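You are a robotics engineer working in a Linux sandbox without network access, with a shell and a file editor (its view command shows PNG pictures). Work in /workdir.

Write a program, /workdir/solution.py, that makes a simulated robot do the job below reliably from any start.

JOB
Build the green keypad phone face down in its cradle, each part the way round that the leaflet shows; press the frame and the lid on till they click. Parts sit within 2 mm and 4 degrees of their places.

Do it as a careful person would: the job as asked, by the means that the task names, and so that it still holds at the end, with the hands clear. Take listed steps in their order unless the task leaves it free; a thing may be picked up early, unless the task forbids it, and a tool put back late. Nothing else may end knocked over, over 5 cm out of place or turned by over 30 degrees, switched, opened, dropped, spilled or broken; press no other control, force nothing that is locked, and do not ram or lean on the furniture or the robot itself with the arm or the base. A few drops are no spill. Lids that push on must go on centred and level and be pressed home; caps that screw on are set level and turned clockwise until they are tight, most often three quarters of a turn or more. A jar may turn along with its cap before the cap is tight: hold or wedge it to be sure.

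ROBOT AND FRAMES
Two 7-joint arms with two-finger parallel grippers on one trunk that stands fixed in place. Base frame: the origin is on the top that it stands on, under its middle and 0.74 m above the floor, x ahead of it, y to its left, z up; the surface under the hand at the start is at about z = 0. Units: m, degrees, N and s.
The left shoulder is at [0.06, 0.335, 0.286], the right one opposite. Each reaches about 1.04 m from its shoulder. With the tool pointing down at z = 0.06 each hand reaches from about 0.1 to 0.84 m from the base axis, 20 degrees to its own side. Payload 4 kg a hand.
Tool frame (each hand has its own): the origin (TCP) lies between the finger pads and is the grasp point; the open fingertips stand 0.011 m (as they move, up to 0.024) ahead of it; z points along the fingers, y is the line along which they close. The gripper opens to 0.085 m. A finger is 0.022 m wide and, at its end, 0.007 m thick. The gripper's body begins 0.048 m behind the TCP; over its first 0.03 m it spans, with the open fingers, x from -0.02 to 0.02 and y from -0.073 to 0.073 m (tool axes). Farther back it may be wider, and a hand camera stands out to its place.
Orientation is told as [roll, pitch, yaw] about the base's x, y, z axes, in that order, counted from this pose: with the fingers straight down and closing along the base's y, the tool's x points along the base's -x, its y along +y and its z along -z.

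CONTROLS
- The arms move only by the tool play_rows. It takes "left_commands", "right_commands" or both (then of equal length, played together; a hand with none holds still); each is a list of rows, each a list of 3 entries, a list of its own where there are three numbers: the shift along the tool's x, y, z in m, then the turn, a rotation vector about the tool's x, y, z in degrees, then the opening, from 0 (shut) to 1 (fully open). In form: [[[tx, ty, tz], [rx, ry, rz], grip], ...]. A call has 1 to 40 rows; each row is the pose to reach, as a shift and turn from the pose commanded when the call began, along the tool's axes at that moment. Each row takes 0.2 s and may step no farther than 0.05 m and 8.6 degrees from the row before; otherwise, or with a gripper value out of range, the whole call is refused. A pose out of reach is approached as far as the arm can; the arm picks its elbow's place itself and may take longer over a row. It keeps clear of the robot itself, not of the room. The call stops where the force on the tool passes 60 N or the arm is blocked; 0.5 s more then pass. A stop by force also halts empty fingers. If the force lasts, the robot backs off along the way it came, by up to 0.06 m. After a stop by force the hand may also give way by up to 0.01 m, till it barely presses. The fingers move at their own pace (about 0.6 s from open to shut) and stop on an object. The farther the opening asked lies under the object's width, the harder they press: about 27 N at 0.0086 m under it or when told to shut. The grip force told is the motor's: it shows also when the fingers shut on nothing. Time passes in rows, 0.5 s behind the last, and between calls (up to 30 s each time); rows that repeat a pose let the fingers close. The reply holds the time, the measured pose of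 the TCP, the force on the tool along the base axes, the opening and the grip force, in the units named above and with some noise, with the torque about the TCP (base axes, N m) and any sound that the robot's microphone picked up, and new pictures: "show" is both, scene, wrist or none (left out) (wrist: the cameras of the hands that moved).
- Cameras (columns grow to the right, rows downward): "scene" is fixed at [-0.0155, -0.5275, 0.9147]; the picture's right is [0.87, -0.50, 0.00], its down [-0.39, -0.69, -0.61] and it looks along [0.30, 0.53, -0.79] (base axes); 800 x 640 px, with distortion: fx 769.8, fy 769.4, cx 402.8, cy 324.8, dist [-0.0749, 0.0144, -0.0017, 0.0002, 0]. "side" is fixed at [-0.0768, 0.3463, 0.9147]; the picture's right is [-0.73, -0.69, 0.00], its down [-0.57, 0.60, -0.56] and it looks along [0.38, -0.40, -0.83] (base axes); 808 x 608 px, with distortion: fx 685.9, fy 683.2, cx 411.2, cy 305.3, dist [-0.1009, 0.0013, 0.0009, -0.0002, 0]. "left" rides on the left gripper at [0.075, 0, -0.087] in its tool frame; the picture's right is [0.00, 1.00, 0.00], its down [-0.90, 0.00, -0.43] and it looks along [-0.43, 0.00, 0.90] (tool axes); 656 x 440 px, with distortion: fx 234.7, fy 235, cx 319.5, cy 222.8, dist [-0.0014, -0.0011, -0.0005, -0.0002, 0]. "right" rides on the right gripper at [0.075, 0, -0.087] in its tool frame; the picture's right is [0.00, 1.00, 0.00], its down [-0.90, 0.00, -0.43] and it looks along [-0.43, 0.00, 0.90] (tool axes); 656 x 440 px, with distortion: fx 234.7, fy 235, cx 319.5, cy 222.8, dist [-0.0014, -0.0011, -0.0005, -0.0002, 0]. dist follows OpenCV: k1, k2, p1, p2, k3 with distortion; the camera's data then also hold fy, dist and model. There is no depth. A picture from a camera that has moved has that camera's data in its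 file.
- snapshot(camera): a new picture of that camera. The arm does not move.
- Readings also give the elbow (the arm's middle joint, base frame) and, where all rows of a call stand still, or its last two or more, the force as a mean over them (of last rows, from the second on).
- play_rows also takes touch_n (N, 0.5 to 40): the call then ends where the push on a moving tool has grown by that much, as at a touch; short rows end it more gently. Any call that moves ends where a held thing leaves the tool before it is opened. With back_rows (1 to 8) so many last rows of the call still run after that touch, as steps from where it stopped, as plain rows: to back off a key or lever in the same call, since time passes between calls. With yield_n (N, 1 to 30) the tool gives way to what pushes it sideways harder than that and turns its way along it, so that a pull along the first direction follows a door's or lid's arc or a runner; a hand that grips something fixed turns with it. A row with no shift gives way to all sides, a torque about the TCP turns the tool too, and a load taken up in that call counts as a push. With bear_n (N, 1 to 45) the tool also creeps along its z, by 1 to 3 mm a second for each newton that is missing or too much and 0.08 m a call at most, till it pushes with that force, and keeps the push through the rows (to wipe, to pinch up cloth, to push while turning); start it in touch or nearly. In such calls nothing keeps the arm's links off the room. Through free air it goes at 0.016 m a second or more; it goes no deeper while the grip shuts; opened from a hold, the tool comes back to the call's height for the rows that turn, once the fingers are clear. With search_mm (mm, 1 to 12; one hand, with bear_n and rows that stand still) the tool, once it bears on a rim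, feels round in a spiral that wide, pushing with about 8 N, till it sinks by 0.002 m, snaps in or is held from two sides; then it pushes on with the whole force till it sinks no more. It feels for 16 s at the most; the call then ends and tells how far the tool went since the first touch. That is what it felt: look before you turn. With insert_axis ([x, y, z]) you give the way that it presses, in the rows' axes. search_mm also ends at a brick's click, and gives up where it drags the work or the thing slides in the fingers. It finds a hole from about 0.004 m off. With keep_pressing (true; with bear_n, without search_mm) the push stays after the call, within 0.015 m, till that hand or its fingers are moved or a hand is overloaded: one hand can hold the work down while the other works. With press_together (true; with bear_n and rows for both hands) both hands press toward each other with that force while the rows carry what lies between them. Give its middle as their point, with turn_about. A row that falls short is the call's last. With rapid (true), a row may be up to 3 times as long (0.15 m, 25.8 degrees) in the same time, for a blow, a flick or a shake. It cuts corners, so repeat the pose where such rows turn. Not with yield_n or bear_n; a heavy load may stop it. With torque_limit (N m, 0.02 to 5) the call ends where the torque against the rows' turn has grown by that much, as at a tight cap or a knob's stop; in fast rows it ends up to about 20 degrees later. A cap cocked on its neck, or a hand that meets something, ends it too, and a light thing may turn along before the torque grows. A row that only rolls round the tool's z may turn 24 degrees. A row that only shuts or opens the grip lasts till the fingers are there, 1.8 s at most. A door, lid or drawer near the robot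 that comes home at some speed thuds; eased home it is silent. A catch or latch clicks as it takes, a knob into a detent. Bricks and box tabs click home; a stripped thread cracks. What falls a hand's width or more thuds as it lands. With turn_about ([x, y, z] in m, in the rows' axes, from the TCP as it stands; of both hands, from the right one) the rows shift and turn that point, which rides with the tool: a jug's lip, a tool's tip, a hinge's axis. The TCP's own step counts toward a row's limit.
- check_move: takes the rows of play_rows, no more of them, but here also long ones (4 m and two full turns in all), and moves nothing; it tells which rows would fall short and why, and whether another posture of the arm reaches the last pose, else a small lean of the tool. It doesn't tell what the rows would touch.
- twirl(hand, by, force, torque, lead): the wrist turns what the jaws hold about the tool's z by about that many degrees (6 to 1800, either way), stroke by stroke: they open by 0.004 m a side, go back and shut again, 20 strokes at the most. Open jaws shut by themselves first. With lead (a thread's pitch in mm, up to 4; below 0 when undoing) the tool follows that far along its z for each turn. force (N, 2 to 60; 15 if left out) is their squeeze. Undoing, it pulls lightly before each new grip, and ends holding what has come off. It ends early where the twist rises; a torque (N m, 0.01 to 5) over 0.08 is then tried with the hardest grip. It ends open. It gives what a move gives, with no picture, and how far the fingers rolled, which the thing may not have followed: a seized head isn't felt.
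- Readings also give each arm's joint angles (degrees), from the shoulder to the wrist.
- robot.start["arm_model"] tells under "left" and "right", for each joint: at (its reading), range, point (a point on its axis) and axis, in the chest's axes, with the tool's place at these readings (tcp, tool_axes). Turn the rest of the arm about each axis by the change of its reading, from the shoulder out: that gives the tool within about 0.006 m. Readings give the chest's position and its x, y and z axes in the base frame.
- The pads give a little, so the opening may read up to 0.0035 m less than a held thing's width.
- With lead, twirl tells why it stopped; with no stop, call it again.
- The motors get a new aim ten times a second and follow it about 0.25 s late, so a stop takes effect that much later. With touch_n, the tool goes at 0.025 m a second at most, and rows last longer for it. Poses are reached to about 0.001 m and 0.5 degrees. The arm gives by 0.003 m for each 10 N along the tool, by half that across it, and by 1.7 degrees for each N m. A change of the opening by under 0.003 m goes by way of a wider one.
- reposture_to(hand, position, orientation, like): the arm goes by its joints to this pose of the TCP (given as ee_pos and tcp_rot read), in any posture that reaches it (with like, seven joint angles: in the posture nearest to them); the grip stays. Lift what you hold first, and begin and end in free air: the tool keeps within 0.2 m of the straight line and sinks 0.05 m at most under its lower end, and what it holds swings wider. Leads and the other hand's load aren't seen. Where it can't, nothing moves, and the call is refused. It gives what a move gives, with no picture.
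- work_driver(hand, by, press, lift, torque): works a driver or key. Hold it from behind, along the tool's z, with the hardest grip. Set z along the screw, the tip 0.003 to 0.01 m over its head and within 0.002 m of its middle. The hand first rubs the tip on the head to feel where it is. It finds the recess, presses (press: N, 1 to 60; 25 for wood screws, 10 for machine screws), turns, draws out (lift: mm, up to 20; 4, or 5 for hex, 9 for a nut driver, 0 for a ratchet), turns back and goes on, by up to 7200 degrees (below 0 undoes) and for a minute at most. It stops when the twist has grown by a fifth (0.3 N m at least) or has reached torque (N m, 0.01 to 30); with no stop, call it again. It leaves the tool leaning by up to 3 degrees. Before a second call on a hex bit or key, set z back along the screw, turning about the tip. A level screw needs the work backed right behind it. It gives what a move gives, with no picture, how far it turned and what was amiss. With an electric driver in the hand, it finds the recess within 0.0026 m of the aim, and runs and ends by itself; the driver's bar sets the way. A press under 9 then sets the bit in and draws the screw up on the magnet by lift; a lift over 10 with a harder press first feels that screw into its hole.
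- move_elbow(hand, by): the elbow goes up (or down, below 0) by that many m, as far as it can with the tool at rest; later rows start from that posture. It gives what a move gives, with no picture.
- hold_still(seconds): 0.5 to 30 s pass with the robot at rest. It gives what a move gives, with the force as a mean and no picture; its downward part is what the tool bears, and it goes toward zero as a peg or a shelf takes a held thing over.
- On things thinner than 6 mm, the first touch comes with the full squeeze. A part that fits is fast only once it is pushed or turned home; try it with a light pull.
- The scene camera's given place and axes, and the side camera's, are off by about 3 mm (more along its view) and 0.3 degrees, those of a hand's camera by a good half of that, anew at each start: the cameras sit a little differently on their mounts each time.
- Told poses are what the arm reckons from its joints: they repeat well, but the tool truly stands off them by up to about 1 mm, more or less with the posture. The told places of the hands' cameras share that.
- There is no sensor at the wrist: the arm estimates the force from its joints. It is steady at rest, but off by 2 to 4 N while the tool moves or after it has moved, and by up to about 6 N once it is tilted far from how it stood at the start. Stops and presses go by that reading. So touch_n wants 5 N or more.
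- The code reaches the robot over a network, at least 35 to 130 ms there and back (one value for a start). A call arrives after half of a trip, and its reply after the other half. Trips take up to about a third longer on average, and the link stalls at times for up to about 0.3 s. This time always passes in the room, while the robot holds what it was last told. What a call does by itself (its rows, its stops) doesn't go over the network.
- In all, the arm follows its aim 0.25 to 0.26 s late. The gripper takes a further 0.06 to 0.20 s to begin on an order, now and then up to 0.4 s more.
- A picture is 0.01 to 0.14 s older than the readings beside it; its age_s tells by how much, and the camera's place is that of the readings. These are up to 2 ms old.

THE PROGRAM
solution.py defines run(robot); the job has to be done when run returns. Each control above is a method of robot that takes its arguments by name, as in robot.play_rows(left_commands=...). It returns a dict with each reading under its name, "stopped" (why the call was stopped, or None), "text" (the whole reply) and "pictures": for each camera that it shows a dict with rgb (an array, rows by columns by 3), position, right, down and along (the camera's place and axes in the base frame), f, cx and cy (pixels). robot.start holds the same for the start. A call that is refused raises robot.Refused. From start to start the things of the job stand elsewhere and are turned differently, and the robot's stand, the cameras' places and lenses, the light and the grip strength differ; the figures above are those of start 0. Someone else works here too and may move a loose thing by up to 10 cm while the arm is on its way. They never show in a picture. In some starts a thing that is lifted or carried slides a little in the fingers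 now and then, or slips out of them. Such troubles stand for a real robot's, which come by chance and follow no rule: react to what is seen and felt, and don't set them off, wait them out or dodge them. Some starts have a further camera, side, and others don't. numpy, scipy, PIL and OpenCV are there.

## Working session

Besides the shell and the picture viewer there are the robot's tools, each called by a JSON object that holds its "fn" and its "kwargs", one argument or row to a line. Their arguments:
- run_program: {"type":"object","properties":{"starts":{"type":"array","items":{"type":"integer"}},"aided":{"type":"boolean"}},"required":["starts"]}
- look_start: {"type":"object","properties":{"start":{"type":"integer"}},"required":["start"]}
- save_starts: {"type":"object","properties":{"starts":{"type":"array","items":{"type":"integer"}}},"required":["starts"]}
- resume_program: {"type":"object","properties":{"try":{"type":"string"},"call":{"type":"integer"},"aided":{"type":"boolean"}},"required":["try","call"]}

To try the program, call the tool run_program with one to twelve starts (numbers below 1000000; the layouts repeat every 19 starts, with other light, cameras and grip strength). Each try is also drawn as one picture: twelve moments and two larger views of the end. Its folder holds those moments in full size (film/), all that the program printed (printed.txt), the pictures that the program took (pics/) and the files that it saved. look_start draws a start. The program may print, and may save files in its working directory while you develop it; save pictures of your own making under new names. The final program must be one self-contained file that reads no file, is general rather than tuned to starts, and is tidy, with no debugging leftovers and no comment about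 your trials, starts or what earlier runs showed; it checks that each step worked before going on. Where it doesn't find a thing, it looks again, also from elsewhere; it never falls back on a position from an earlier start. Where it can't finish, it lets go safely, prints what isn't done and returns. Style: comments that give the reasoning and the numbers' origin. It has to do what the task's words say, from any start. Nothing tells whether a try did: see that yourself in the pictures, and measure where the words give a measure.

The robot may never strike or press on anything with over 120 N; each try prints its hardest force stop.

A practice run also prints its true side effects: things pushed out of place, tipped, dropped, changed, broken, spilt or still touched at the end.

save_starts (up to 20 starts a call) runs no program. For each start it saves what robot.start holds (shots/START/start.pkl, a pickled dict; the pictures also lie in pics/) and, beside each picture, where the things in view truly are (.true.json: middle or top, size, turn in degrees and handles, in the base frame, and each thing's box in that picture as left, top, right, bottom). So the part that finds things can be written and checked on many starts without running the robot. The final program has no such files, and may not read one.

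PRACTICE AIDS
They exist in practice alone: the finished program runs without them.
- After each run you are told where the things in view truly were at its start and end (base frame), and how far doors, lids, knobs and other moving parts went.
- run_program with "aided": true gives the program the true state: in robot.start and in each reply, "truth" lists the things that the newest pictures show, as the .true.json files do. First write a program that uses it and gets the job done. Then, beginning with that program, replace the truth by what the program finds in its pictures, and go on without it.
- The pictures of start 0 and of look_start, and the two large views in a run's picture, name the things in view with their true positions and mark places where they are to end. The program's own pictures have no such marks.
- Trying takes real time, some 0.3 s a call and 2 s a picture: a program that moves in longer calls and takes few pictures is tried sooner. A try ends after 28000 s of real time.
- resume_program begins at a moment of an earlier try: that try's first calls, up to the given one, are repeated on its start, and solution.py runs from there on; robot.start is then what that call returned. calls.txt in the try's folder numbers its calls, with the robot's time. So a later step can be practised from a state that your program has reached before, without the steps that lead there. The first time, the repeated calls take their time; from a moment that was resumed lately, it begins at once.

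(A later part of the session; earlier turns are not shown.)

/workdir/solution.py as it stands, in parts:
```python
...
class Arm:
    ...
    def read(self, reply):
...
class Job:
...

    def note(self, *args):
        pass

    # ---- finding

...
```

```bash
cd /workdir; cat dev/hook.py dev/x_drop.py dev/rep.py dev/c1.py dev/m2.py dev/q2.py dev/lib.py
```

```text
# ---- development logging
import pickle, time, traceback
np.set_printoptions(precision=2, suppress=True, linewidth=200)
_N={'front shell':SHELL,'earpiece':EARPIECE,'small display':DISPLAY,'rubber keypad':KEYPAD,'logic board':LOGIC_BOARD,'middle frame':FRAME,'vibration motor':MOTOR,'square camera':CAMERA,'round loudspeaker':LOUDSPEAKER,'slim battery':BATTERY,'battery lid':LID}
_L=[]; _T={}; _V=[]
class _R:
    def __init__(s,r): s._r=r; s.start=r.start; s.Refused=r.Refused; s.n=0; s.t=0
    def __getattr__(s,k):
        f=getattr(s._r,k)
        def g(**kw):
            r=f(**kw); s.n+=1
            for t in r.get('truth',[]) or []: _T[t['name']]=dict(t,call=s.n)
            s.t=r.get('t',s.t)
            if k!='snapshot': _L.append(dict(kind='call',n=s.n,f=k,kw=kw,reply={a:b for a,b in r.items() if a not in('pictures','truth')},truth={t['name']:(t['centre'],t['yaw'],t.get('tilt'),t['foot_top_z']) for t in r.get('truth',[]) or [] if t['name'] in _N}))
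            return r
        return g
_vi=View.__init__
def _init(self,*a):
    _vi(self,*a); self.id=len(_V); _V.append(a+(dict(_T),))
View.__init__=_init
def _note(job,tag,part,views,pose,a,b):
    arm=job.arm
    _L.append(dict(kind='note',tag=tag,part=part.name,views=[v.id for v in views],pose=np.copy(pose),a=a,b=b,n=_rob.n,t=_rob.t,truth=dict(_T),side=arm.side,tool=arm.pose.copy(),aim=arm.aim.copy(),cradle=None if job.cradle is None else job.cradle.copy(),built={k.name:v.copy() for k,v in job.built.items()},lying={k.name:v.copy() for k,v in job.lying.items()},force=arm.force,width=arm.width))
Job.note=_note
_run=run
def run(robot):
    global _rob
    _rob=_R(robot)
    for t in robot.start.get('truth',[]) or []: _T[t['name']]=t
    try: _run(_rob)
    except Exception: print(traceback.format_exc()[-900:])
    print('calls',_rob.n,'t',_rob.t)
    pickle.dump((_L,_V),open('log.pkl','wb'))

# ---- experiment: drop every part once on its way
_place=Job.place; _install=Job.install; _done=set(); _rng=[None]
def _p(job,step,held):
    arm=job.arm
    if _rng[0] is None: _rng[0]=np.random.default_rng(int(abs(_rob.start['left_joint angles'][0])*10+abs(_rob.start['right_joint angles'][3])*1000))
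    g=_rng[0]
    if step.part not in _done and DROP(step):
        _done.add(step.part)
        over=shift(z=step.rim+10)@job.seat(step)@np.linalg.inv(held)
        poses=arm.route(over,arm.aim[2,3]); k=int(g.integers(max(1,len(poses)//4),len(poses)))
        arm.play(poses[:k])
        if step.part.small:
            p=shift(z=8)@arm.aim@turn(y=-g.uniform(20,45))
            if job.room.margin(arm.side,p)>0: arm.move(p)
        arm.set_opening(arm.width+5); arm.look()
        job.note('drop',step.part,[],arm.pose@held,0,0)
        raise Trouble('dropped '+step.part.name)
    _place(job,step,held)
def _i(job,step):
    try: _install(job,step)
    except Trouble as t:
        print('GAVE UP',t)
        if step.part in (SHELL,FRAME): raise
Job.place=_p; Job.install=_i
DROP=lambda step:True
from lib import *
np.set_printoptions(formatter={'float':lambda x:'%.1f'%x})
BY={m.name:n for n,m in MODELS.items()}
def load(run):
    return pickle.load(open(glob.glob('/workdir/runs/%s*/log.pkl'%run)[0],'rb'))
def tp(t): return shift(*np.array(t['centre'][:2])*1000,t['foot_top_z'][0]*1000)@turn(z=t['yaw']+(0 if t['name']=='earpiece' else 90))
def view(V,i): return View(*V[i][:5])
if __name__=='__main__':
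  for run in sys.argv[1].split(','):
    L,V=load(run); print('==',run)
    for e in L:
        if e['kind']=='note' and (len(sys.argv)<3 or any(a in e['part'] or a==e['tag'] for a in sys.argv[2:])):
            n=BY.get(e['part']); t=e['truth'].get(n); s=''
            if t: T=tp(t); st=next(x for x in STEPS if x.part.name==e['part']); sy=st.symmetry or 1; T=T@turn(z=sy*round(wrap(heading(e['pose'])-heading(T))/sy)); s='%s z %d-%d t%s'%(d6(T,e['pose']),round(t['foot_top_z'][0]*1000),round(t['foot_top_z'][1]*1000),t.get('tilt'))
            else: s=np.r_[e['pose'][:3,3],rotvec(e['pose'])]
            if e['tag']=='held': s+=' in tool %s'%between(e['tool'],e['pose'])[:3,3]
            if e['tag'] in('over','down','seated'):
                st=next(x for x in STEPS if x.part.name==e['part']); s+=' seat %s'%d6(e['cradle']@e['built'][st.base.name]@st.seat,e['pose'])
            print(e['n'],e['side'][0],'%-7s'%e['tag'],e['part'][-6:],'%.2f %.2f'%(e['a'],e['b']),s)
        elif e['kind']=='call' and len(sys.argv)<3 and (e['reply']['stopped'] and 'touch_n' not in e['kw'] or 'heard' in e['reply']): print(e['n'],'   stop:',str(e['reply']['stopped'])[:80],e['reply'].get('heard'))
from rep import *
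L,V=load(sys.argv[1]); a,b=int(sys.argv[2]),int(sys.argv[3])
for e in L:
    if a<=e['n']<=b:
        if e['kind']=='call':
            r=e['reply']; sd='left' if 'left_commands' in e['kw'] or e['kw'].get('hand')=='left' else 'right'
            rows=e['kw'].get(sd+'_commands',[])
            print(e['n'],e['f'][:4],sd[0],len(rows),'t%.1f'%r['t'],np.array(r[sd+'_ee_pos'])*1000,np.array(r[sd+'_tcp_rot']),'F',np.array(r[sd+'_force']),'w%.1f/%.1f'%(r[sd+'_gripper_width']*1000,rows[-1][2]*85 if rows else -1),r[sd+'_finger_force'],str(r['stopped'] or '')[:60],r.get('heard',''))
        else:
            t=e['truth'].get(BY.get(e['part']))
            print('    ',e['tag'],e['pose'][:3,3],'%.1f'%heading(e['pose']),t and (t['centre'],t['yaw'],t['tilt'],t['foot_top_z']))
from rep import *
# usage: run:call[:tag] ...   draws the notes' views
ims=[]
for a in sys.argv[1:]:
    r,n,*tag=a.split(':'); L,V=load(r)
    for e in L:
        if e['kind']=='note' and e['n']==int(n) and (not tag or e['tag']==tag[0]):
            m=CRADLE if e['part']=='cradle' else MODELS[BY[e['part']]]
            for i in e['views']: ims.append(draw(view(V,i),[(m,e['pose'])],int(__import__("os").environ.get("S",400)),'%s %s %s %.2f'%(r[-7:],n,e['tag'],e['b'])))
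sheet(ims,'out/a.png',min(3,len(ims)))
from rep import *
class FakeArm:
    def __init__(s,side): s.side=side
def fake(run,first=0):
    L,V=load(run); j=Job.__new__(Job); j.room=Room(); j.arms={s:FakeArm(s) for s in OUTWARD}; j.arm=j.arms['left']
    j.views=[view(V,i) for i in range(len(V)) if V[i][4] is not None and not np.allclose(V[i][3],TOLD_MOUNT) and abs(V[i][1][2,3]-125)<3][first:first+7]
    e=[e for e in L if e['kind']=='note' and e['tag']=='measure'][0]; j.cradle=e['cradle']; j.mistaken=[]; j.lying={}; j.survey=lambda *a:None
    j.room.leaflet_foot=find_leaflet(j.views,j.cradle)[1:]; j.failed_grips=[]
    return j,L,V
if __name__=='__main__':
  ims=[]
  for run in ('018_start9','018_start2','018_start3','014_start5'):
    j,L,V=fake(run); t=time.time(); arm,spot=j.find_clearing(); print(run,arm.side,spot[:3,3],heading(spot),time.time()-t)
    holds=[holding(walls(15,.3,6,[0])[0],l,0) for l in (0,52,-38)]; print([j.room.margin(arm.side,spot@h) for h in holds])
    pts=grid(level(j.cradle,0),75,4.0); m=paint_maps(j.views,pts,['mat'])['mat']; im=cv2.resize((np.dstack([1-m]*3)*255).astype(np.uint8),None,fx=2,fy=2)
    q=apply(np.linalg.inv(level(j.cradle,0)),spot[:3,3])/4+75; cv2.circle(im,(int(q[1]*2),int(q[0]*2)),6,(255,0,0),-1); ims.append(im[::-1,::-1])
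    for part in (EARPIECE,MOTOR,CAMERA,LOUDSPEAKER):
        al=j.free_for(part,{}); print('  ',part.name,[tuple(np.round(s[:2,3]).astype(int).tolist()) for v in j.views for s,l in find_patches(part,v,shift(270,v.camera[1,3],10),260,1.0) if al(s[:3,3])][:14])
  sheet(ims,'out/a.png',4)
  j,L,V=fake('018_start9',7); al=j.free_for(LOUDSPEAKER,{})
  print([(np.round(s[:2,3]).tolist(),round(l)) for v in j.views for s,l in find_patches(LOUDSPEAKER,v,shift(270,v.camera[1,3],10),260,1.0) if al(s[:3,3])])
import sys,glob,pickle,time
sys.path.insert(0,'/workdir/dev')
src=''.join(open(f).read() for f in sorted(glob.glob('/workdir/src/*.py')))
open('/tmp/sol_all.py','w').write(src)
exec(compile(src,'/tmp/sol_all.py','exec'))
from data import logs
np.set_printoptions(precision=2,suppress=True,linewidth=200)
MODELS={'front shell':SHELL,'earpiece':EARPIECE,'small display':DISPLAY,'rubber keypad':KEYPAD,'logic board':LOGIC_BOARD,'middle frame':FRAME,'vibration motor':MOTOR,'square camera':CAMERA,'round loudspeaker':LOUDSPEAKER,'slim battery':BATTERY,'battery lid':LID}
def tpose(t): return shift(*(np.array(t['centre'])*1000-[0,0,t['size'][2]*500]))@turn(z=t['yaw']+90) if t['foot_top_z'][0]!=0.015 else shift(*np.array(t['centre'][:2])*1000,15)@turn(z=t['yaw']+90)
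def d6(a,b): d=between(a,b); return np.r_[d[:3,3],rotvec(d)]
def mkviews(log,mounts=True):
    g={s:colour_gain([l['pic'] for l in log if l['side']==s and l['tag'].startswith('survey')]) for s in ('left','right')}
    M={s:find_mount([View(l['pic'],l['pose'],l['w'],TOLD_MOUNT,g[s]) for l in log if l['side']==s and l['tag'].startswith('survey')]) if mounts else TOLD_MOUNT for s in g}
    for l in log: l['view']=View(l['pic'],l['pose'],l['w'],M[l['side']],g[l['side']]); l['mount']=M[l['side']]
    return log
def save(fn,im): cv2.imwrite(fn,np.ascontiguousarray(im[:,:,::-1]))
def sheet(ims,fn,c=4):
    H=max(i.shape[0] for i in ims); W=max(i.shape[1] for i in ims)
    ims=[np.pad(i,((0,H-i.shape[0]),(0,W-i.shape[1]),(0,0))) for i in ims]
    while len(ims)%c: ims.append(np.zeros_like(ims[0]))
    save(fn,np.vstack([np.hstack(ims[i:i+c]) for i in range(0,len(ims),c)]))
def draw(view,things,size=400,label='',centre=None,half=None):
    m,p=things[0]; px=view.project(apply(p,np.vstack([m.edges.top,m.edges.low])))
    px=np.clip(px,0,[656,440])
    c=(px.min(0)+px.max(0))/2 if centre is None else np.array(centre); h=half or np.ptp(px,axis=0).max()/2+10; k=size/(2*h)
    M=np.array([[k,0,size/2-k*c[0]],[0,k,size/2-k*c[1]]])
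    im=np.clip(255*(np.clip(view.image,0,255)/255)**0.75,0,255).astype(np.uint8)
    im=cv2.warpAffine(im,M,(size,size),flags=cv2.INTER_CUBIC)
    hid=cv2.warpAffine(view.hidden,M,(size,size),flags=cv2.INTER_NEAREST); im[cv2.morphologyEx(hid,cv2.MORPH_GRADIENT,np.ones((2,2),np.uint8))>0]=(255,0,255)
    for m,p in things:
        P,N,F,W=match_edges(m.edges,p,view,2); q=view.project(apply(p,P))
        for a,f,w,n in zip(q,F,W,N):
            ok=w>0.1 and abs((a-f)@n)<0.8
            cv2.circle(im,tuple(np.round((M[:,:2]@a+M[:,2])*16).astype(int)),14,(0,255,0) if ok else (255,0,0),-1,cv2.LINE_AA,4)
    cv2.putText(im,label,(3,14),0,0.45,(255,255,0),1,cv2.LINE_AA)
    return im
```

```bash
cd /workdir; cat > mk.sh <<'E'
#!/bin/sh
cd /workdir
if [ "$1" = final ]; then
  cat src/*.py | python -c "
import sys,re
s=sys.stdin.read()
s=s.replace('''    def note(self, *args):\n        pass\n\n''','')
s=re.sub(r'^ *self\.note\(.*\n','',s,flags=re.M)
open('solution.py','w').write(s)"
else cat src/*.py dev/hook.py > solution.py; fi
python -c "import ast;ast.parse(open('solution.py').read())"; wc -l solution.py
E
./mk.sh final; grep -c note solution.py; cat runs/021_start3/printed.txt | cut -c1-150 | head -40; python dev/rep.py 021_start3 earpiece | cut -c1-170 | head -50
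```

```text
1485 solution.py
0
Trying again: dropped front shell.
The front shell leaves no room for the fingers.
The front shell leaves no room for the fingers.
Trying again: dropped earpiece.
Trying again: the earpiece is not to be found.
The earpiece does not lie face up.
Trying again: the fingers missed the tumbled earpiece.
The earpiece does not lie face up.
Trying again: the fingers missed the tumbled earpiece.
Trying again: the earpiece is not to be found.
Trying again: the earpiece is not to be found.
The earpiece does not lie face up.
Trying again: the earpiece is not to be found.
Trying again: the earpiece is not to be found.
GAVE UP the earpiece could not be put in
Trying again: dropped display.
Trying again: dropped keypad.
Trying again: dropped logic board.
Trying again: dropped middle frame.
Trying again: dropped vibration motor.
The vibration motor does not lie face up.
Trying again: the part has slipped out of the fingers.
The vibration motor does not lie face up.
Trying again: the fingers missed the tumbled vibration motor.
The vibration motor does not lie face up.
Trying again: the left hand did not get to its pose (the arm fell short).
The vibration motor does not lie face up.
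Trying again: the fingers missed the tumbled vibration motor.
The vibration motor does not lie face up.
Trying again: the fingers missed the tumbled vibration motor.
Trying again: the vibration motor is not to be found.
Trying again: the vibration motor is not to be found.
GAVE UP the vibration motor could not be put in
The square camera does not lie face up.
Trying again: the right hand did not get to its pose (the arm fell short).
The square camera does not lie face up.
Trying again: the part has slipped out of the fingers.
Trying again: dropped square camera.
The square camera does not lie face up.
The square camera does not lie face up.
== 021_start3
22 l survey  rpiece 0.20 0.00 [0.3 1.3 0.0 0.0 0.0 4.0] z 15-18 t0
129 r measure rpiece 0.27 0.86 [-0.5 0.9 -0.3 0.0 -0.1 0.5] z 15-18 t0
132 r last    rpiece 0.00 0.73 [-0.3 0.8 -0.3 0.0 -0.0 0.7] z 15-18 t0
134 r ground  rpiece -7.03 0.00 [-0.3 0.8 -0.3 0.0 -0.0 0.7] z 15-18 t0
139 r closed  rpiece 9.20 16.20 [-0.3 0.8 -0.3 0.0 -0.0 -0.3] z 15-20 t4
141 r held    rpiece 0.00 1.00 [-0.5 0.9 0.1 -0.1 -0.2 0.1] z 39-43 t4 in tool [-0.3 -0.0 23.8]
147 r drop    rpiece 0.00 0.00 [26.7 47.3 49.9 -6.7 21.1 31.8] z 0-3 t180
147 r trouble rpiece 0.00 0.00 [-34.5 -52.4 71.9 -44.0 152.4 9.4] z 0-3 t180
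174 l survey  rpiece 0.25 0.00 [-200.9 26.0 22.0 0.0 0.0 17.0] z 0-3 t180
182 l measure rpiece 0.32 0.31 [-215.0 24.6 4.1 0.0 -0.0 -2.1] z 0-3 t180
182 l measure rpiece 0.33 0.43 [-220.0 22.2 -6.6 0.0 -0.0 -6.8] z 0-3 t180
186 l measure rpiece 0.43 0.28 [-211.2 28.0 1.8 0.0 0.0 -40.7] z 0-3 t180
186 l measure rpiece 0.41 0.30 [-213.1 22.1 25.9 0.0 0.0 -59.3] z 0-3 t180
188 l outline rpiece 18.80 5.20 [-235.0 61.9 8.0 0.0 0.0 83.2] z 0-3 t180
190 l survey  rpiece 0.25 0.00 [-200.9 26.0 22.0 0.0 0.0 17.0] z 0-3 t180
194 l measure rpiece 0.34 0.33 [-211.8 24.6 11.6 0.0 0.0 17.8] z 0-3 t180
194 l measure rpiece 0.35 0.31 [-202.1 28.4 31.0 0.0 -0.0 20.1] z 0-3 t180
196 l survey  rpiece 0.29 0.00 [-151.1 -189.9 0.0 0.0 0.0 32.0] z 0-3 t180
200 l measure rpiece 0.64 0.12 [43.9 23.2 5.3 -0.0 0.0 19.8] z 0-3 t180
200 l measure rpiece 0.43 0.00 [29.9 -79.8 0.0 0.0 0.0 -73.0] z 0-3 t180
231 r survey  rpiece 0.28 0.00 [150.4 195.4 0.0 0.0 0.0 -65.5] z 0-3 t180
235 r measure rpiece 0.63 0.12 [-65.2 78.2 11.4 -0.0 -0.0 24.4] z 0-3 t180
235 r measure rpiece 0.42 0.00 [-32.8 4.0 16.0 0.0 0.0 -43.0] z 0-3 t180
237 r survey  rpiece 0.28 0.00 [150.4 195.4 0.0 0.0 0.0 -65.5] z 0-3 t180
243 r measure rpiece 0.63 0.10 [-36.6 36.4 21.3 0.0 0.0 25.6] z 0-3 t180
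243 r measure rpiece 0.40 0.61 [-152.6 58.1 28.9 -0.0 -0.1 -50.3] z 0-3 t180
245 r survey  rpiece 0.28 0.00 [150.4 195.4 0.0 0.0 0.0 -65.5] z 0-3 t180
249 r measure rpiece 0.59 0.27 [-91.6 89.9 21.9 0.0 -0.1 68.1] z 0-3 t180
249 r measure rpiece 0.40 0.36 [-103.9 137.5 28.8 -0.0 -0.0 -51.0] z 0-3 t180
273 l survey  rpiece 0.26 0.00 [142.9 187.8 15.0 0.0 0.0 -65.5] z 0-3 t180
277 l measure rpiece 0.36 0.19 [-126.8 -192.2 12.6 -0.0 -0.0 -67.6] z 0-3 t180
277 l measure rpiece 0.38 0.52 [-83.4 -146.9 24.9 -0.0 -0.0 28.9] z 0-3 t180
282 l measure rpiece 0.57 0.23 [66.6 141.8 21.4 0.0 0.0 21.2] z 0-3 t180
282 l measure rpiece 0.42 0.00 [90.5 80.5 28.0 0.0 0.0 -1.1] z 0-3 t180
286 l survey  rpiece 0.26 0.00 [142.9 187.8 15.0 0.0 0.0 -65.5] z 0-3 t180
291 l measure rpiece 0.34 0.33 [-145.1 -187.5 13.7 0.0 0.0 -63.3] z 0-3 t180
291 l measure rpiece 0.40 0.48 [-81.2 -135.1 12.5 -0.0 -0.0 29.0] z 0-3 t180
297 l measure rpiece 0.56 0.30 [67.1 142.3 22.3 0.0 -0.0 28.0] z 0-3 t180
297 l measure rpiece 0.39 0.00 [20.9 18.5 20.0 0.0 0.0 74.0] z 0-3 t180
299 l outline rpiece 17.20 6.80 [64.3 89.7 15.3 0.0 0.0 29.0] z 0-3 t180
301 l survey  rpiece 0.26 0.00 [142.9 187.8 15.0 0.0 0.0 -65.5] z 0-3 t180
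306 l measure rpiece 0.37 0.32 [-144.7 -187.6 14.3 0.0 0.0 -61.4] z 0-3 t180
306 l measure rpiece 0.40 0.00 [108.4 82.8 24.0 0.0 0.0 39.5] z 0-3 t180
308 l trouble rpiece 0.00 0.00 [174.9 119.6 60.2 -96.8 -151.6 0.3] z 0-3 t180
334 r survey  rpiece 0.25 0.00 [-208.2 25.8 15.0 0.0 0.0 17.0] z 0-3 t180
339 r measure rpiece 0.44 0.25 [-208.3 30.5 19.9 -0.0 -0.0 30.8] z 0-3 t180
339 r measure rpiece 0.37 0.31 [-213.1 37.5 33.2 -0.0 -0.0 -61.7] z 0-3 t180
341 r survey  rpiece 0.28 0.00 [145.9 192.6 0.0 0.0 0.0 -58.0] z 0-3 t180
347 r measure rpiece 0.34 0.28 [-143.6 -188.6 14.1 -0.0 -0.0 -60.3] z 0-3 t180Exception ignored on flushing sys.stdout:
BrokenPipeError: [Errno 32] Broken pipe
```

{"fn": "run_program", "kwargs": {
  "starts": [107,113,130,142]
}}

```text
start 107: the program ran to its end; ended at 520 s after 355 calls; force stops 0; side effects: none; picture: runs/022_start107/film.png
truly, at the start (base frame, m): front shell middle [0.267, 0.133, 0.019], turned -77.0 degrees; rubber keypad middle [0.145, 0.105, 0.017], turned -77.0 degrees; small display middle [0.165, 0.014, 0.017], turned -77.0 degrees; earpiece middle [0.166, -0.309, 0.017], turned -97.0 degrees; logic board middle [0.287, 0.041, 0.017], turned -77.0 degrees; round loudspeaker middle [0.211, -0.314, 0.018], turned -97.0 degrees; square camera middle [0.205, -0.37, 0.018], turned -97.0 degrees; vibration motor middle [0.16, -0.365, 0.018], turned -97.0 degrees; slim battery middle [0.193, -0.25, 0.018], turned -97.0 degrees; middle frame middle [0.123, -0.454, 0.01], turned -40.0 degrees; battery lid middle [0.284, -0.457, 0.009], turned -154.0 degrees; keypad phone leaflet middle [0.55, -0.222, 0.133], turned -99.0 degrees; rear parts board middle [0.266, -0.316, 0.008], turned -97.0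 degrees; front parts board middle [0.233, 0.077, 0.008], turned -77.0 degrees; white phone screen middle [0.34, -0.815, 0.016], turned -90.0 degrees
truly, at the end (base frame, m): front shell middle [0.35, -0.12, 0.016], turned -90.0 degrees; rubber keypad middle [0.32, -0.121, 0.015], turned -90.0 degrees; small display middle [0.372, -0.121, 0.015], turned -90.0 degrees; earpiece middle [0.405, -0.12, 0.015], turned 91.0 degrees; logic board middle [0.35, -0.12, 0.019], turned -90.0 degrees; round loudspeaker middle [0.211, -0.314, 0.018], turned -97.0 degrees; square camera middle [0.205, -0.37, 0.018], turned -97.0 degrees; vibration motor middle [0.16, -0.365, 0.018], turned -97.0 degrees; slim battery middle [0.193, -0.25, 0.018], turned -97.0 degrees; middle frame middle [0.123, -0.454, 0.01], turned -40.0 degrees; battery lid middle [0.284, -0.457, 0.009], turned -154.0 degrees; rear parts board middle [0.266, -0.316, 0.008], turned -97.0 degrees; black rubber pad middle [0.14, -0.815, 0.018], turned -90.0 degrees; pink phone body middle [0.24, -0.815, 0.019], turned -90.0 degrees; phone parts board middle [0.24, -0.815, 0.008], turned -90.0 degrees; white phone screen middle [0.34, -0.815, 0.016], turned -90.0 degrees
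Trying again: the left hand did not get to its pose (the arm fell short).
Trying again: the left hand did not get to its pose (the arm fell short).
Trying again: the left hand did not get to its pose (the arm fell short).
Trying again: the left hand did not get to its pose (the arm fell short).
Trying again: the left hand did not get to its pose (the arm fell short).
Trying again: the left hand did not get to its pose (the arm fell short).
Trying again: the left hand did not get to its pose (the arm fell short).
Trying again: the left hand did not get to its pose (the arm fell short).
Not done: the middle frame could not be put in. Not in place: middle frame, vibration motor, square camera, loudspeaker, battery, lid

start 113: the program ran to its end; ended at 627 s after 524 calls; force stops 0; side effects: none; picture: runs/022_start113/film.png
truly, at the start (base frame, m): front shell middle [0.268, 0.155, 0.019], turned -115.0 degrees; rubber keypad middle [0.154, 0.207, 0.017], turned -115.0 degrees; small display middle [0.115, 0.121, 0.017], turned -115.0 degrees; earpiece middle [0.215, -0.212, 0.017], turned -98.0 degrees; logic board middle [0.229, 0.07, 0.017], turned -115.0 degrees; round loudspeaker middle [0.26, -0.218, 0.018], turned -98.0 degrees; square camera middle [0.252, -0.274, 0.018], turned -98.0 degrees; vibration motor middle [0.208, -0.268, 0.018], turned -98.0 degrees; slim battery middle [0.243, -0.153, 0.018], turned -98.0 degrees; middle frame middle [0.091, -0.125, 0.006], turned -174.0 degrees; battery lid middle [0.372, -0.312, 0.012], turned 132.0 degrees; keypad phone leaflet middle [0.567, -0.053, 0.133], turned -91.0 degrees; front parts board middle [0.207, 0.131, 0.008], turned -115.0 degrees; rear parts board middle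 [0.315, -0.221, 0.008], turned -98.0 degrees
truly, at the end (base frame, m): front shell middle [0.3, -0.07, 0.016], turned -90.0 degrees; rubber keypad middle [0.27, -0.07, 0.015], turned -89.0 degrees; small display middle [0.322, -0.07, 0.015], turned -90.0 degrees; earpiece middle [0.355, -0.07, 0.015], turned -90.0 degrees; logic board middle [0.3, -0.07, 0.019], turned -90.0 degrees; round loudspeaker middle [0.326, -0.062, 0.026], turned -98.0 degrees; square camera middle [0.351, -0.07, 0.027], turned -90.0 degrees; vibration motor middle [0.326, -0.085, 0.026], turned -91.0 degrees; slim battery middle [0.243, -0.153, 0.018], turned -98.0 degrees; middle frame middle [0.3, -0.07, 0.022], turned -90.0 degrees; battery lid middle [0.372, -0.312, 0.012], turned 132.0 degrees; rear parts board middle [0.315, -0.221, 0.008], turned -98.0 degrees; front parts board middle [0.207, 0.131, 0.008], turned -115.0 degrees; keypad phone leaflet middle [0.567, -0.053, 0.133], turned -91.0 degrees; orange phone cover middle [0.3, 0.55, 0.031], turned -90.0 degrees; camera bracket middle [0.347, 0.55, 0.024], turned -90.0 degrees
Trying again: the part has slipped out of the fingers.
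Trying again: the part has slipped out of the fingers.
Trying again: the fingers closed to 17.2 mm on the loudspeaker.
Trying again: the fingers closed to 17.2 mm on the loudspeaker.
Trying again: the fingers met something on the way down to the loudspeaker.
Trying again: the fingers met something on the way down to the loudspeaker.
Trying again: the fingers met something on the way down to the loudspeaker.
Trying again: the fingers closed to 15.1 mm on the loudspeaker.
Trying again: the fingers closed to 16.0 mm on the loudspeaker.
Not done: the loudspeaker could not be put in. Not in place: loudspeaker, battery, lid

start 130: the program ran to its end; ended at 591 s after 495 calls; force stops 0; side effects: none; picture: runs/022_start130/film.png
truly, at the start (base frame, m): front shell middle [0.356, 0.241, 0.019], turned -103.0 degrees; rubber keypad middle [0.235, 0.269, 0.017], turned -103.0 degrees; small display middle [0.213, 0.177, 0.017], turned -103.0 degrees; earpiece middle [0.2, -0.183, 0.017], turned -100.0 degrees; logic board middle [0.335, 0.149, 0.017], turned -103.0 degrees; round loudspeaker middle [0.244, -0.191, 0.018], turned -100.0 degrees; square camera middle [0.235, -0.246, 0.018], turned -100.0 degrees; vibration motor middle [0.191, -0.238, 0.018], turned -100.0 degrees; slim battery middle [0.23, -0.125, 0.018], turned -100.0 degrees; middle frame middle [0.366, -0.148, 0.014], turned -71.0 degrees; battery lid middle [0.336, -0.345, 0.009], turned -64.0 degrees; keypad phone leaflet middle [0.563, 0.072, 0.133], turned -92.0 degrees; rear parts board middle [0.299, -0.196, 0.008], turned -100.0 degrees; front parts board middle [0.302, 0.205, 0.008], turned -103.0 degrees
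truly, at the end (base frame, m): front shell middle [0.3, 0.03, 0.016], turned -90.0 degrees; rubber keypad middle [0.271, 0.03, 0.015], turned -90.0 degrees; small display middle [0.321, 0.03, 0.015], turned -90.0 degrees; earpiece middle [0.355, 0.03, 0.015], turned -92.0 degrees; logic board middle [0.3, 0.03, 0.019], turned -90.0 degrees; round loudspeaker middle [0.326, 0.038, 0.026], turned -99.0 degrees; square camera middle [0.35, 0.03, 0.027], turned -90.0 degrees; vibration motor middle [0.327, 0.015, 0.026], turned -91.0 degrees; slim battery middle [0.278, 0.03, 0.027], turned -90.0 degrees; middle frame middle [0.3, 0.03, 0.022], turned -90.0 degrees; battery lid middle [0.3, 0.03, 0.028], turned -90.0 degrees; camera rest middle [0.25, 0.79, 0.008], turned -90.0 degrees; front parts board middle [0.302, 0.205, 0.008], turned -103.0 degrees; orange phone cover middle [0.3, 0.65, 0.031], turned -90.0 degrees; rear parts board middle [0.299, -0.196, 0.008], turned -100.0 degrees; red scrap tray middle [0.26, 0.495, 0.011], turned -90.0 degrees
The phone is built; the frame and the lid have clicked.

start 142: the program ran to its end; ended at 571 s after 472 calls; force stops 0; side effects: none; picture: runs/022_start142/film.png
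truly, at the start (base frame, m): front shell middle [0.398, 0.186, 0.019], turned -94.0 degrees; rubber keypad middle [0.273, 0.195, 0.017], turned -94.0 degrees; small display middle [0.266, 0.102, 0.017], turned -94.0 degrees; earpiece middle [0.212, -0.303, 0.017], turned -89.0 degrees; logic board middle [0.391, 0.092, 0.017], turned -94.0 degrees; round loudspeaker middle [0.257, -0.302, 0.018], turned -89.0 degrees; square camera middle [0.258, -0.358, 0.018], turned -89.0 degrees; vibration motor middle [0.213, -0.359, 0.018], turned -89.0 degrees; slim battery middle [0.231, -0.24, 0.018], turned -89.0 degrees; middle frame middle [0.356, -0.249, 0.014], turned -89.0 degrees; battery lid middle [0.349, -0.386, 0.012], turned -178.0 degrees; keypad phone leaflet middle [0.598, -0.068, 0.133], turned -89.0 degrees; front parts board middle [0.35, 0.142, 0.008], turned -94.0 degrees; rear parts board middle [0.312, -0.296, 0.008], turned -89.0 degrees; red scrap tray middle [0.31, 0.395, 0.011], turned -90.0 degrees
truly, at the end (base frame, m): front shell middle [0.35, -0.07, 0.016], turned -90.0 degrees; rubber keypad middle [0.32, -0.071, 0.015], turned -90.0 degrees; small display middle [0.372, -0.071, 0.015], turned -90.0 degrees; earpiece middle [0.405, -0.07, 0.015], turned -90.0 degrees; logic board middle [0.35, -0.071, 0.019], turned -90.0 degrees; round loudspeaker middle [0.376, -0.062, 0.026], turned -88.0 degrees; square camera middle [0.4, -0.071, 0.027], turned 0.0 degrees; vibration motor middle [0.376, -0.085, 0.026], turned -90.0 degrees; slim battery middle [0.328, -0.07, 0.027], turned -90.0 degrees; middle frame middle [0.35, -0.07, 0.022], turned -90.0 degrees; battery lid middle [0.35, -0.07, 0.028], turned -90.0 degrees; front parts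 board middle [0.35, 0.142, 0.008], turned -94.0 degrees; rear parts board middle [0.312, -0.296, 0.008], turned -89.0 degrees; keypad phone leaflet middle [0.598, -0.068, 0.133], turned -89.0 degrees; orange phone cover middle [0.35, 0.55, 0.031], turned -90.0 degrees; red scrap tray middle [0.31, 0.395, 0.011], turned -90.0 degrees
The phone is built; the frame and the lid have clicked.
```

```bash
cd /workdir; ls runs/022_start107 runs/022_start107/pics | head -30; tail -30 runs/022_start107/calls.txt | cut -c1-220
```

```text
runs/022_start107:
calls.txt
film
film.png
pics
printed.txt
solution.py

runs/022_start107/pics:
000_left.json
000_left.png
000_right.json
000_right.png
000_scene.json
000_scene.png
000_side.json
000_side.png
008_right.json
008_right.png
011_right.json
011_right.png
014_right.json
014_right.png
016_right.json
016_right.png
024_left.json
024_left.png
026_left.json
026_left.png
028_left.json
326 469.7 s play_rows
327 471.4 s play_rows
328 472.4 s play_rows
329 473.6 s move_elbow
330 477.7 s play_rows
331 480.0 s play_rows
332 480.1 s snapshot
333 481.5 s play_rows
334 482.4 s play_rows
335 483.4 s play_rows
336 483.4 s snapshot
337 484.8 s play_rows
338 485.7 s play_rows
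339 485.8 s snapshot
340 487.1 s play_rows
341 487.2 s snapshot
342 495.6 s play_rows
343 497.4 s play_rows
344 499.1 s play_rows
345 500.1 s play_rows
346 500.9 s move_elbow
347 505.3 s play_rows
348 509.4 s play_rows
349 513.5 s play_rows
350 515.9 s play_rows
351 516.8 s play_rows
352 517.8 s play_rows
353 518.5 s play_rows
354 519.5 s play_rows
355 520.2 s play_rows
```

View /workdir/runs/022_start113/film.png

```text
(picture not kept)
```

```bash
cd /workdir; ./mk.sh
```

```text
1542 solution.py
```

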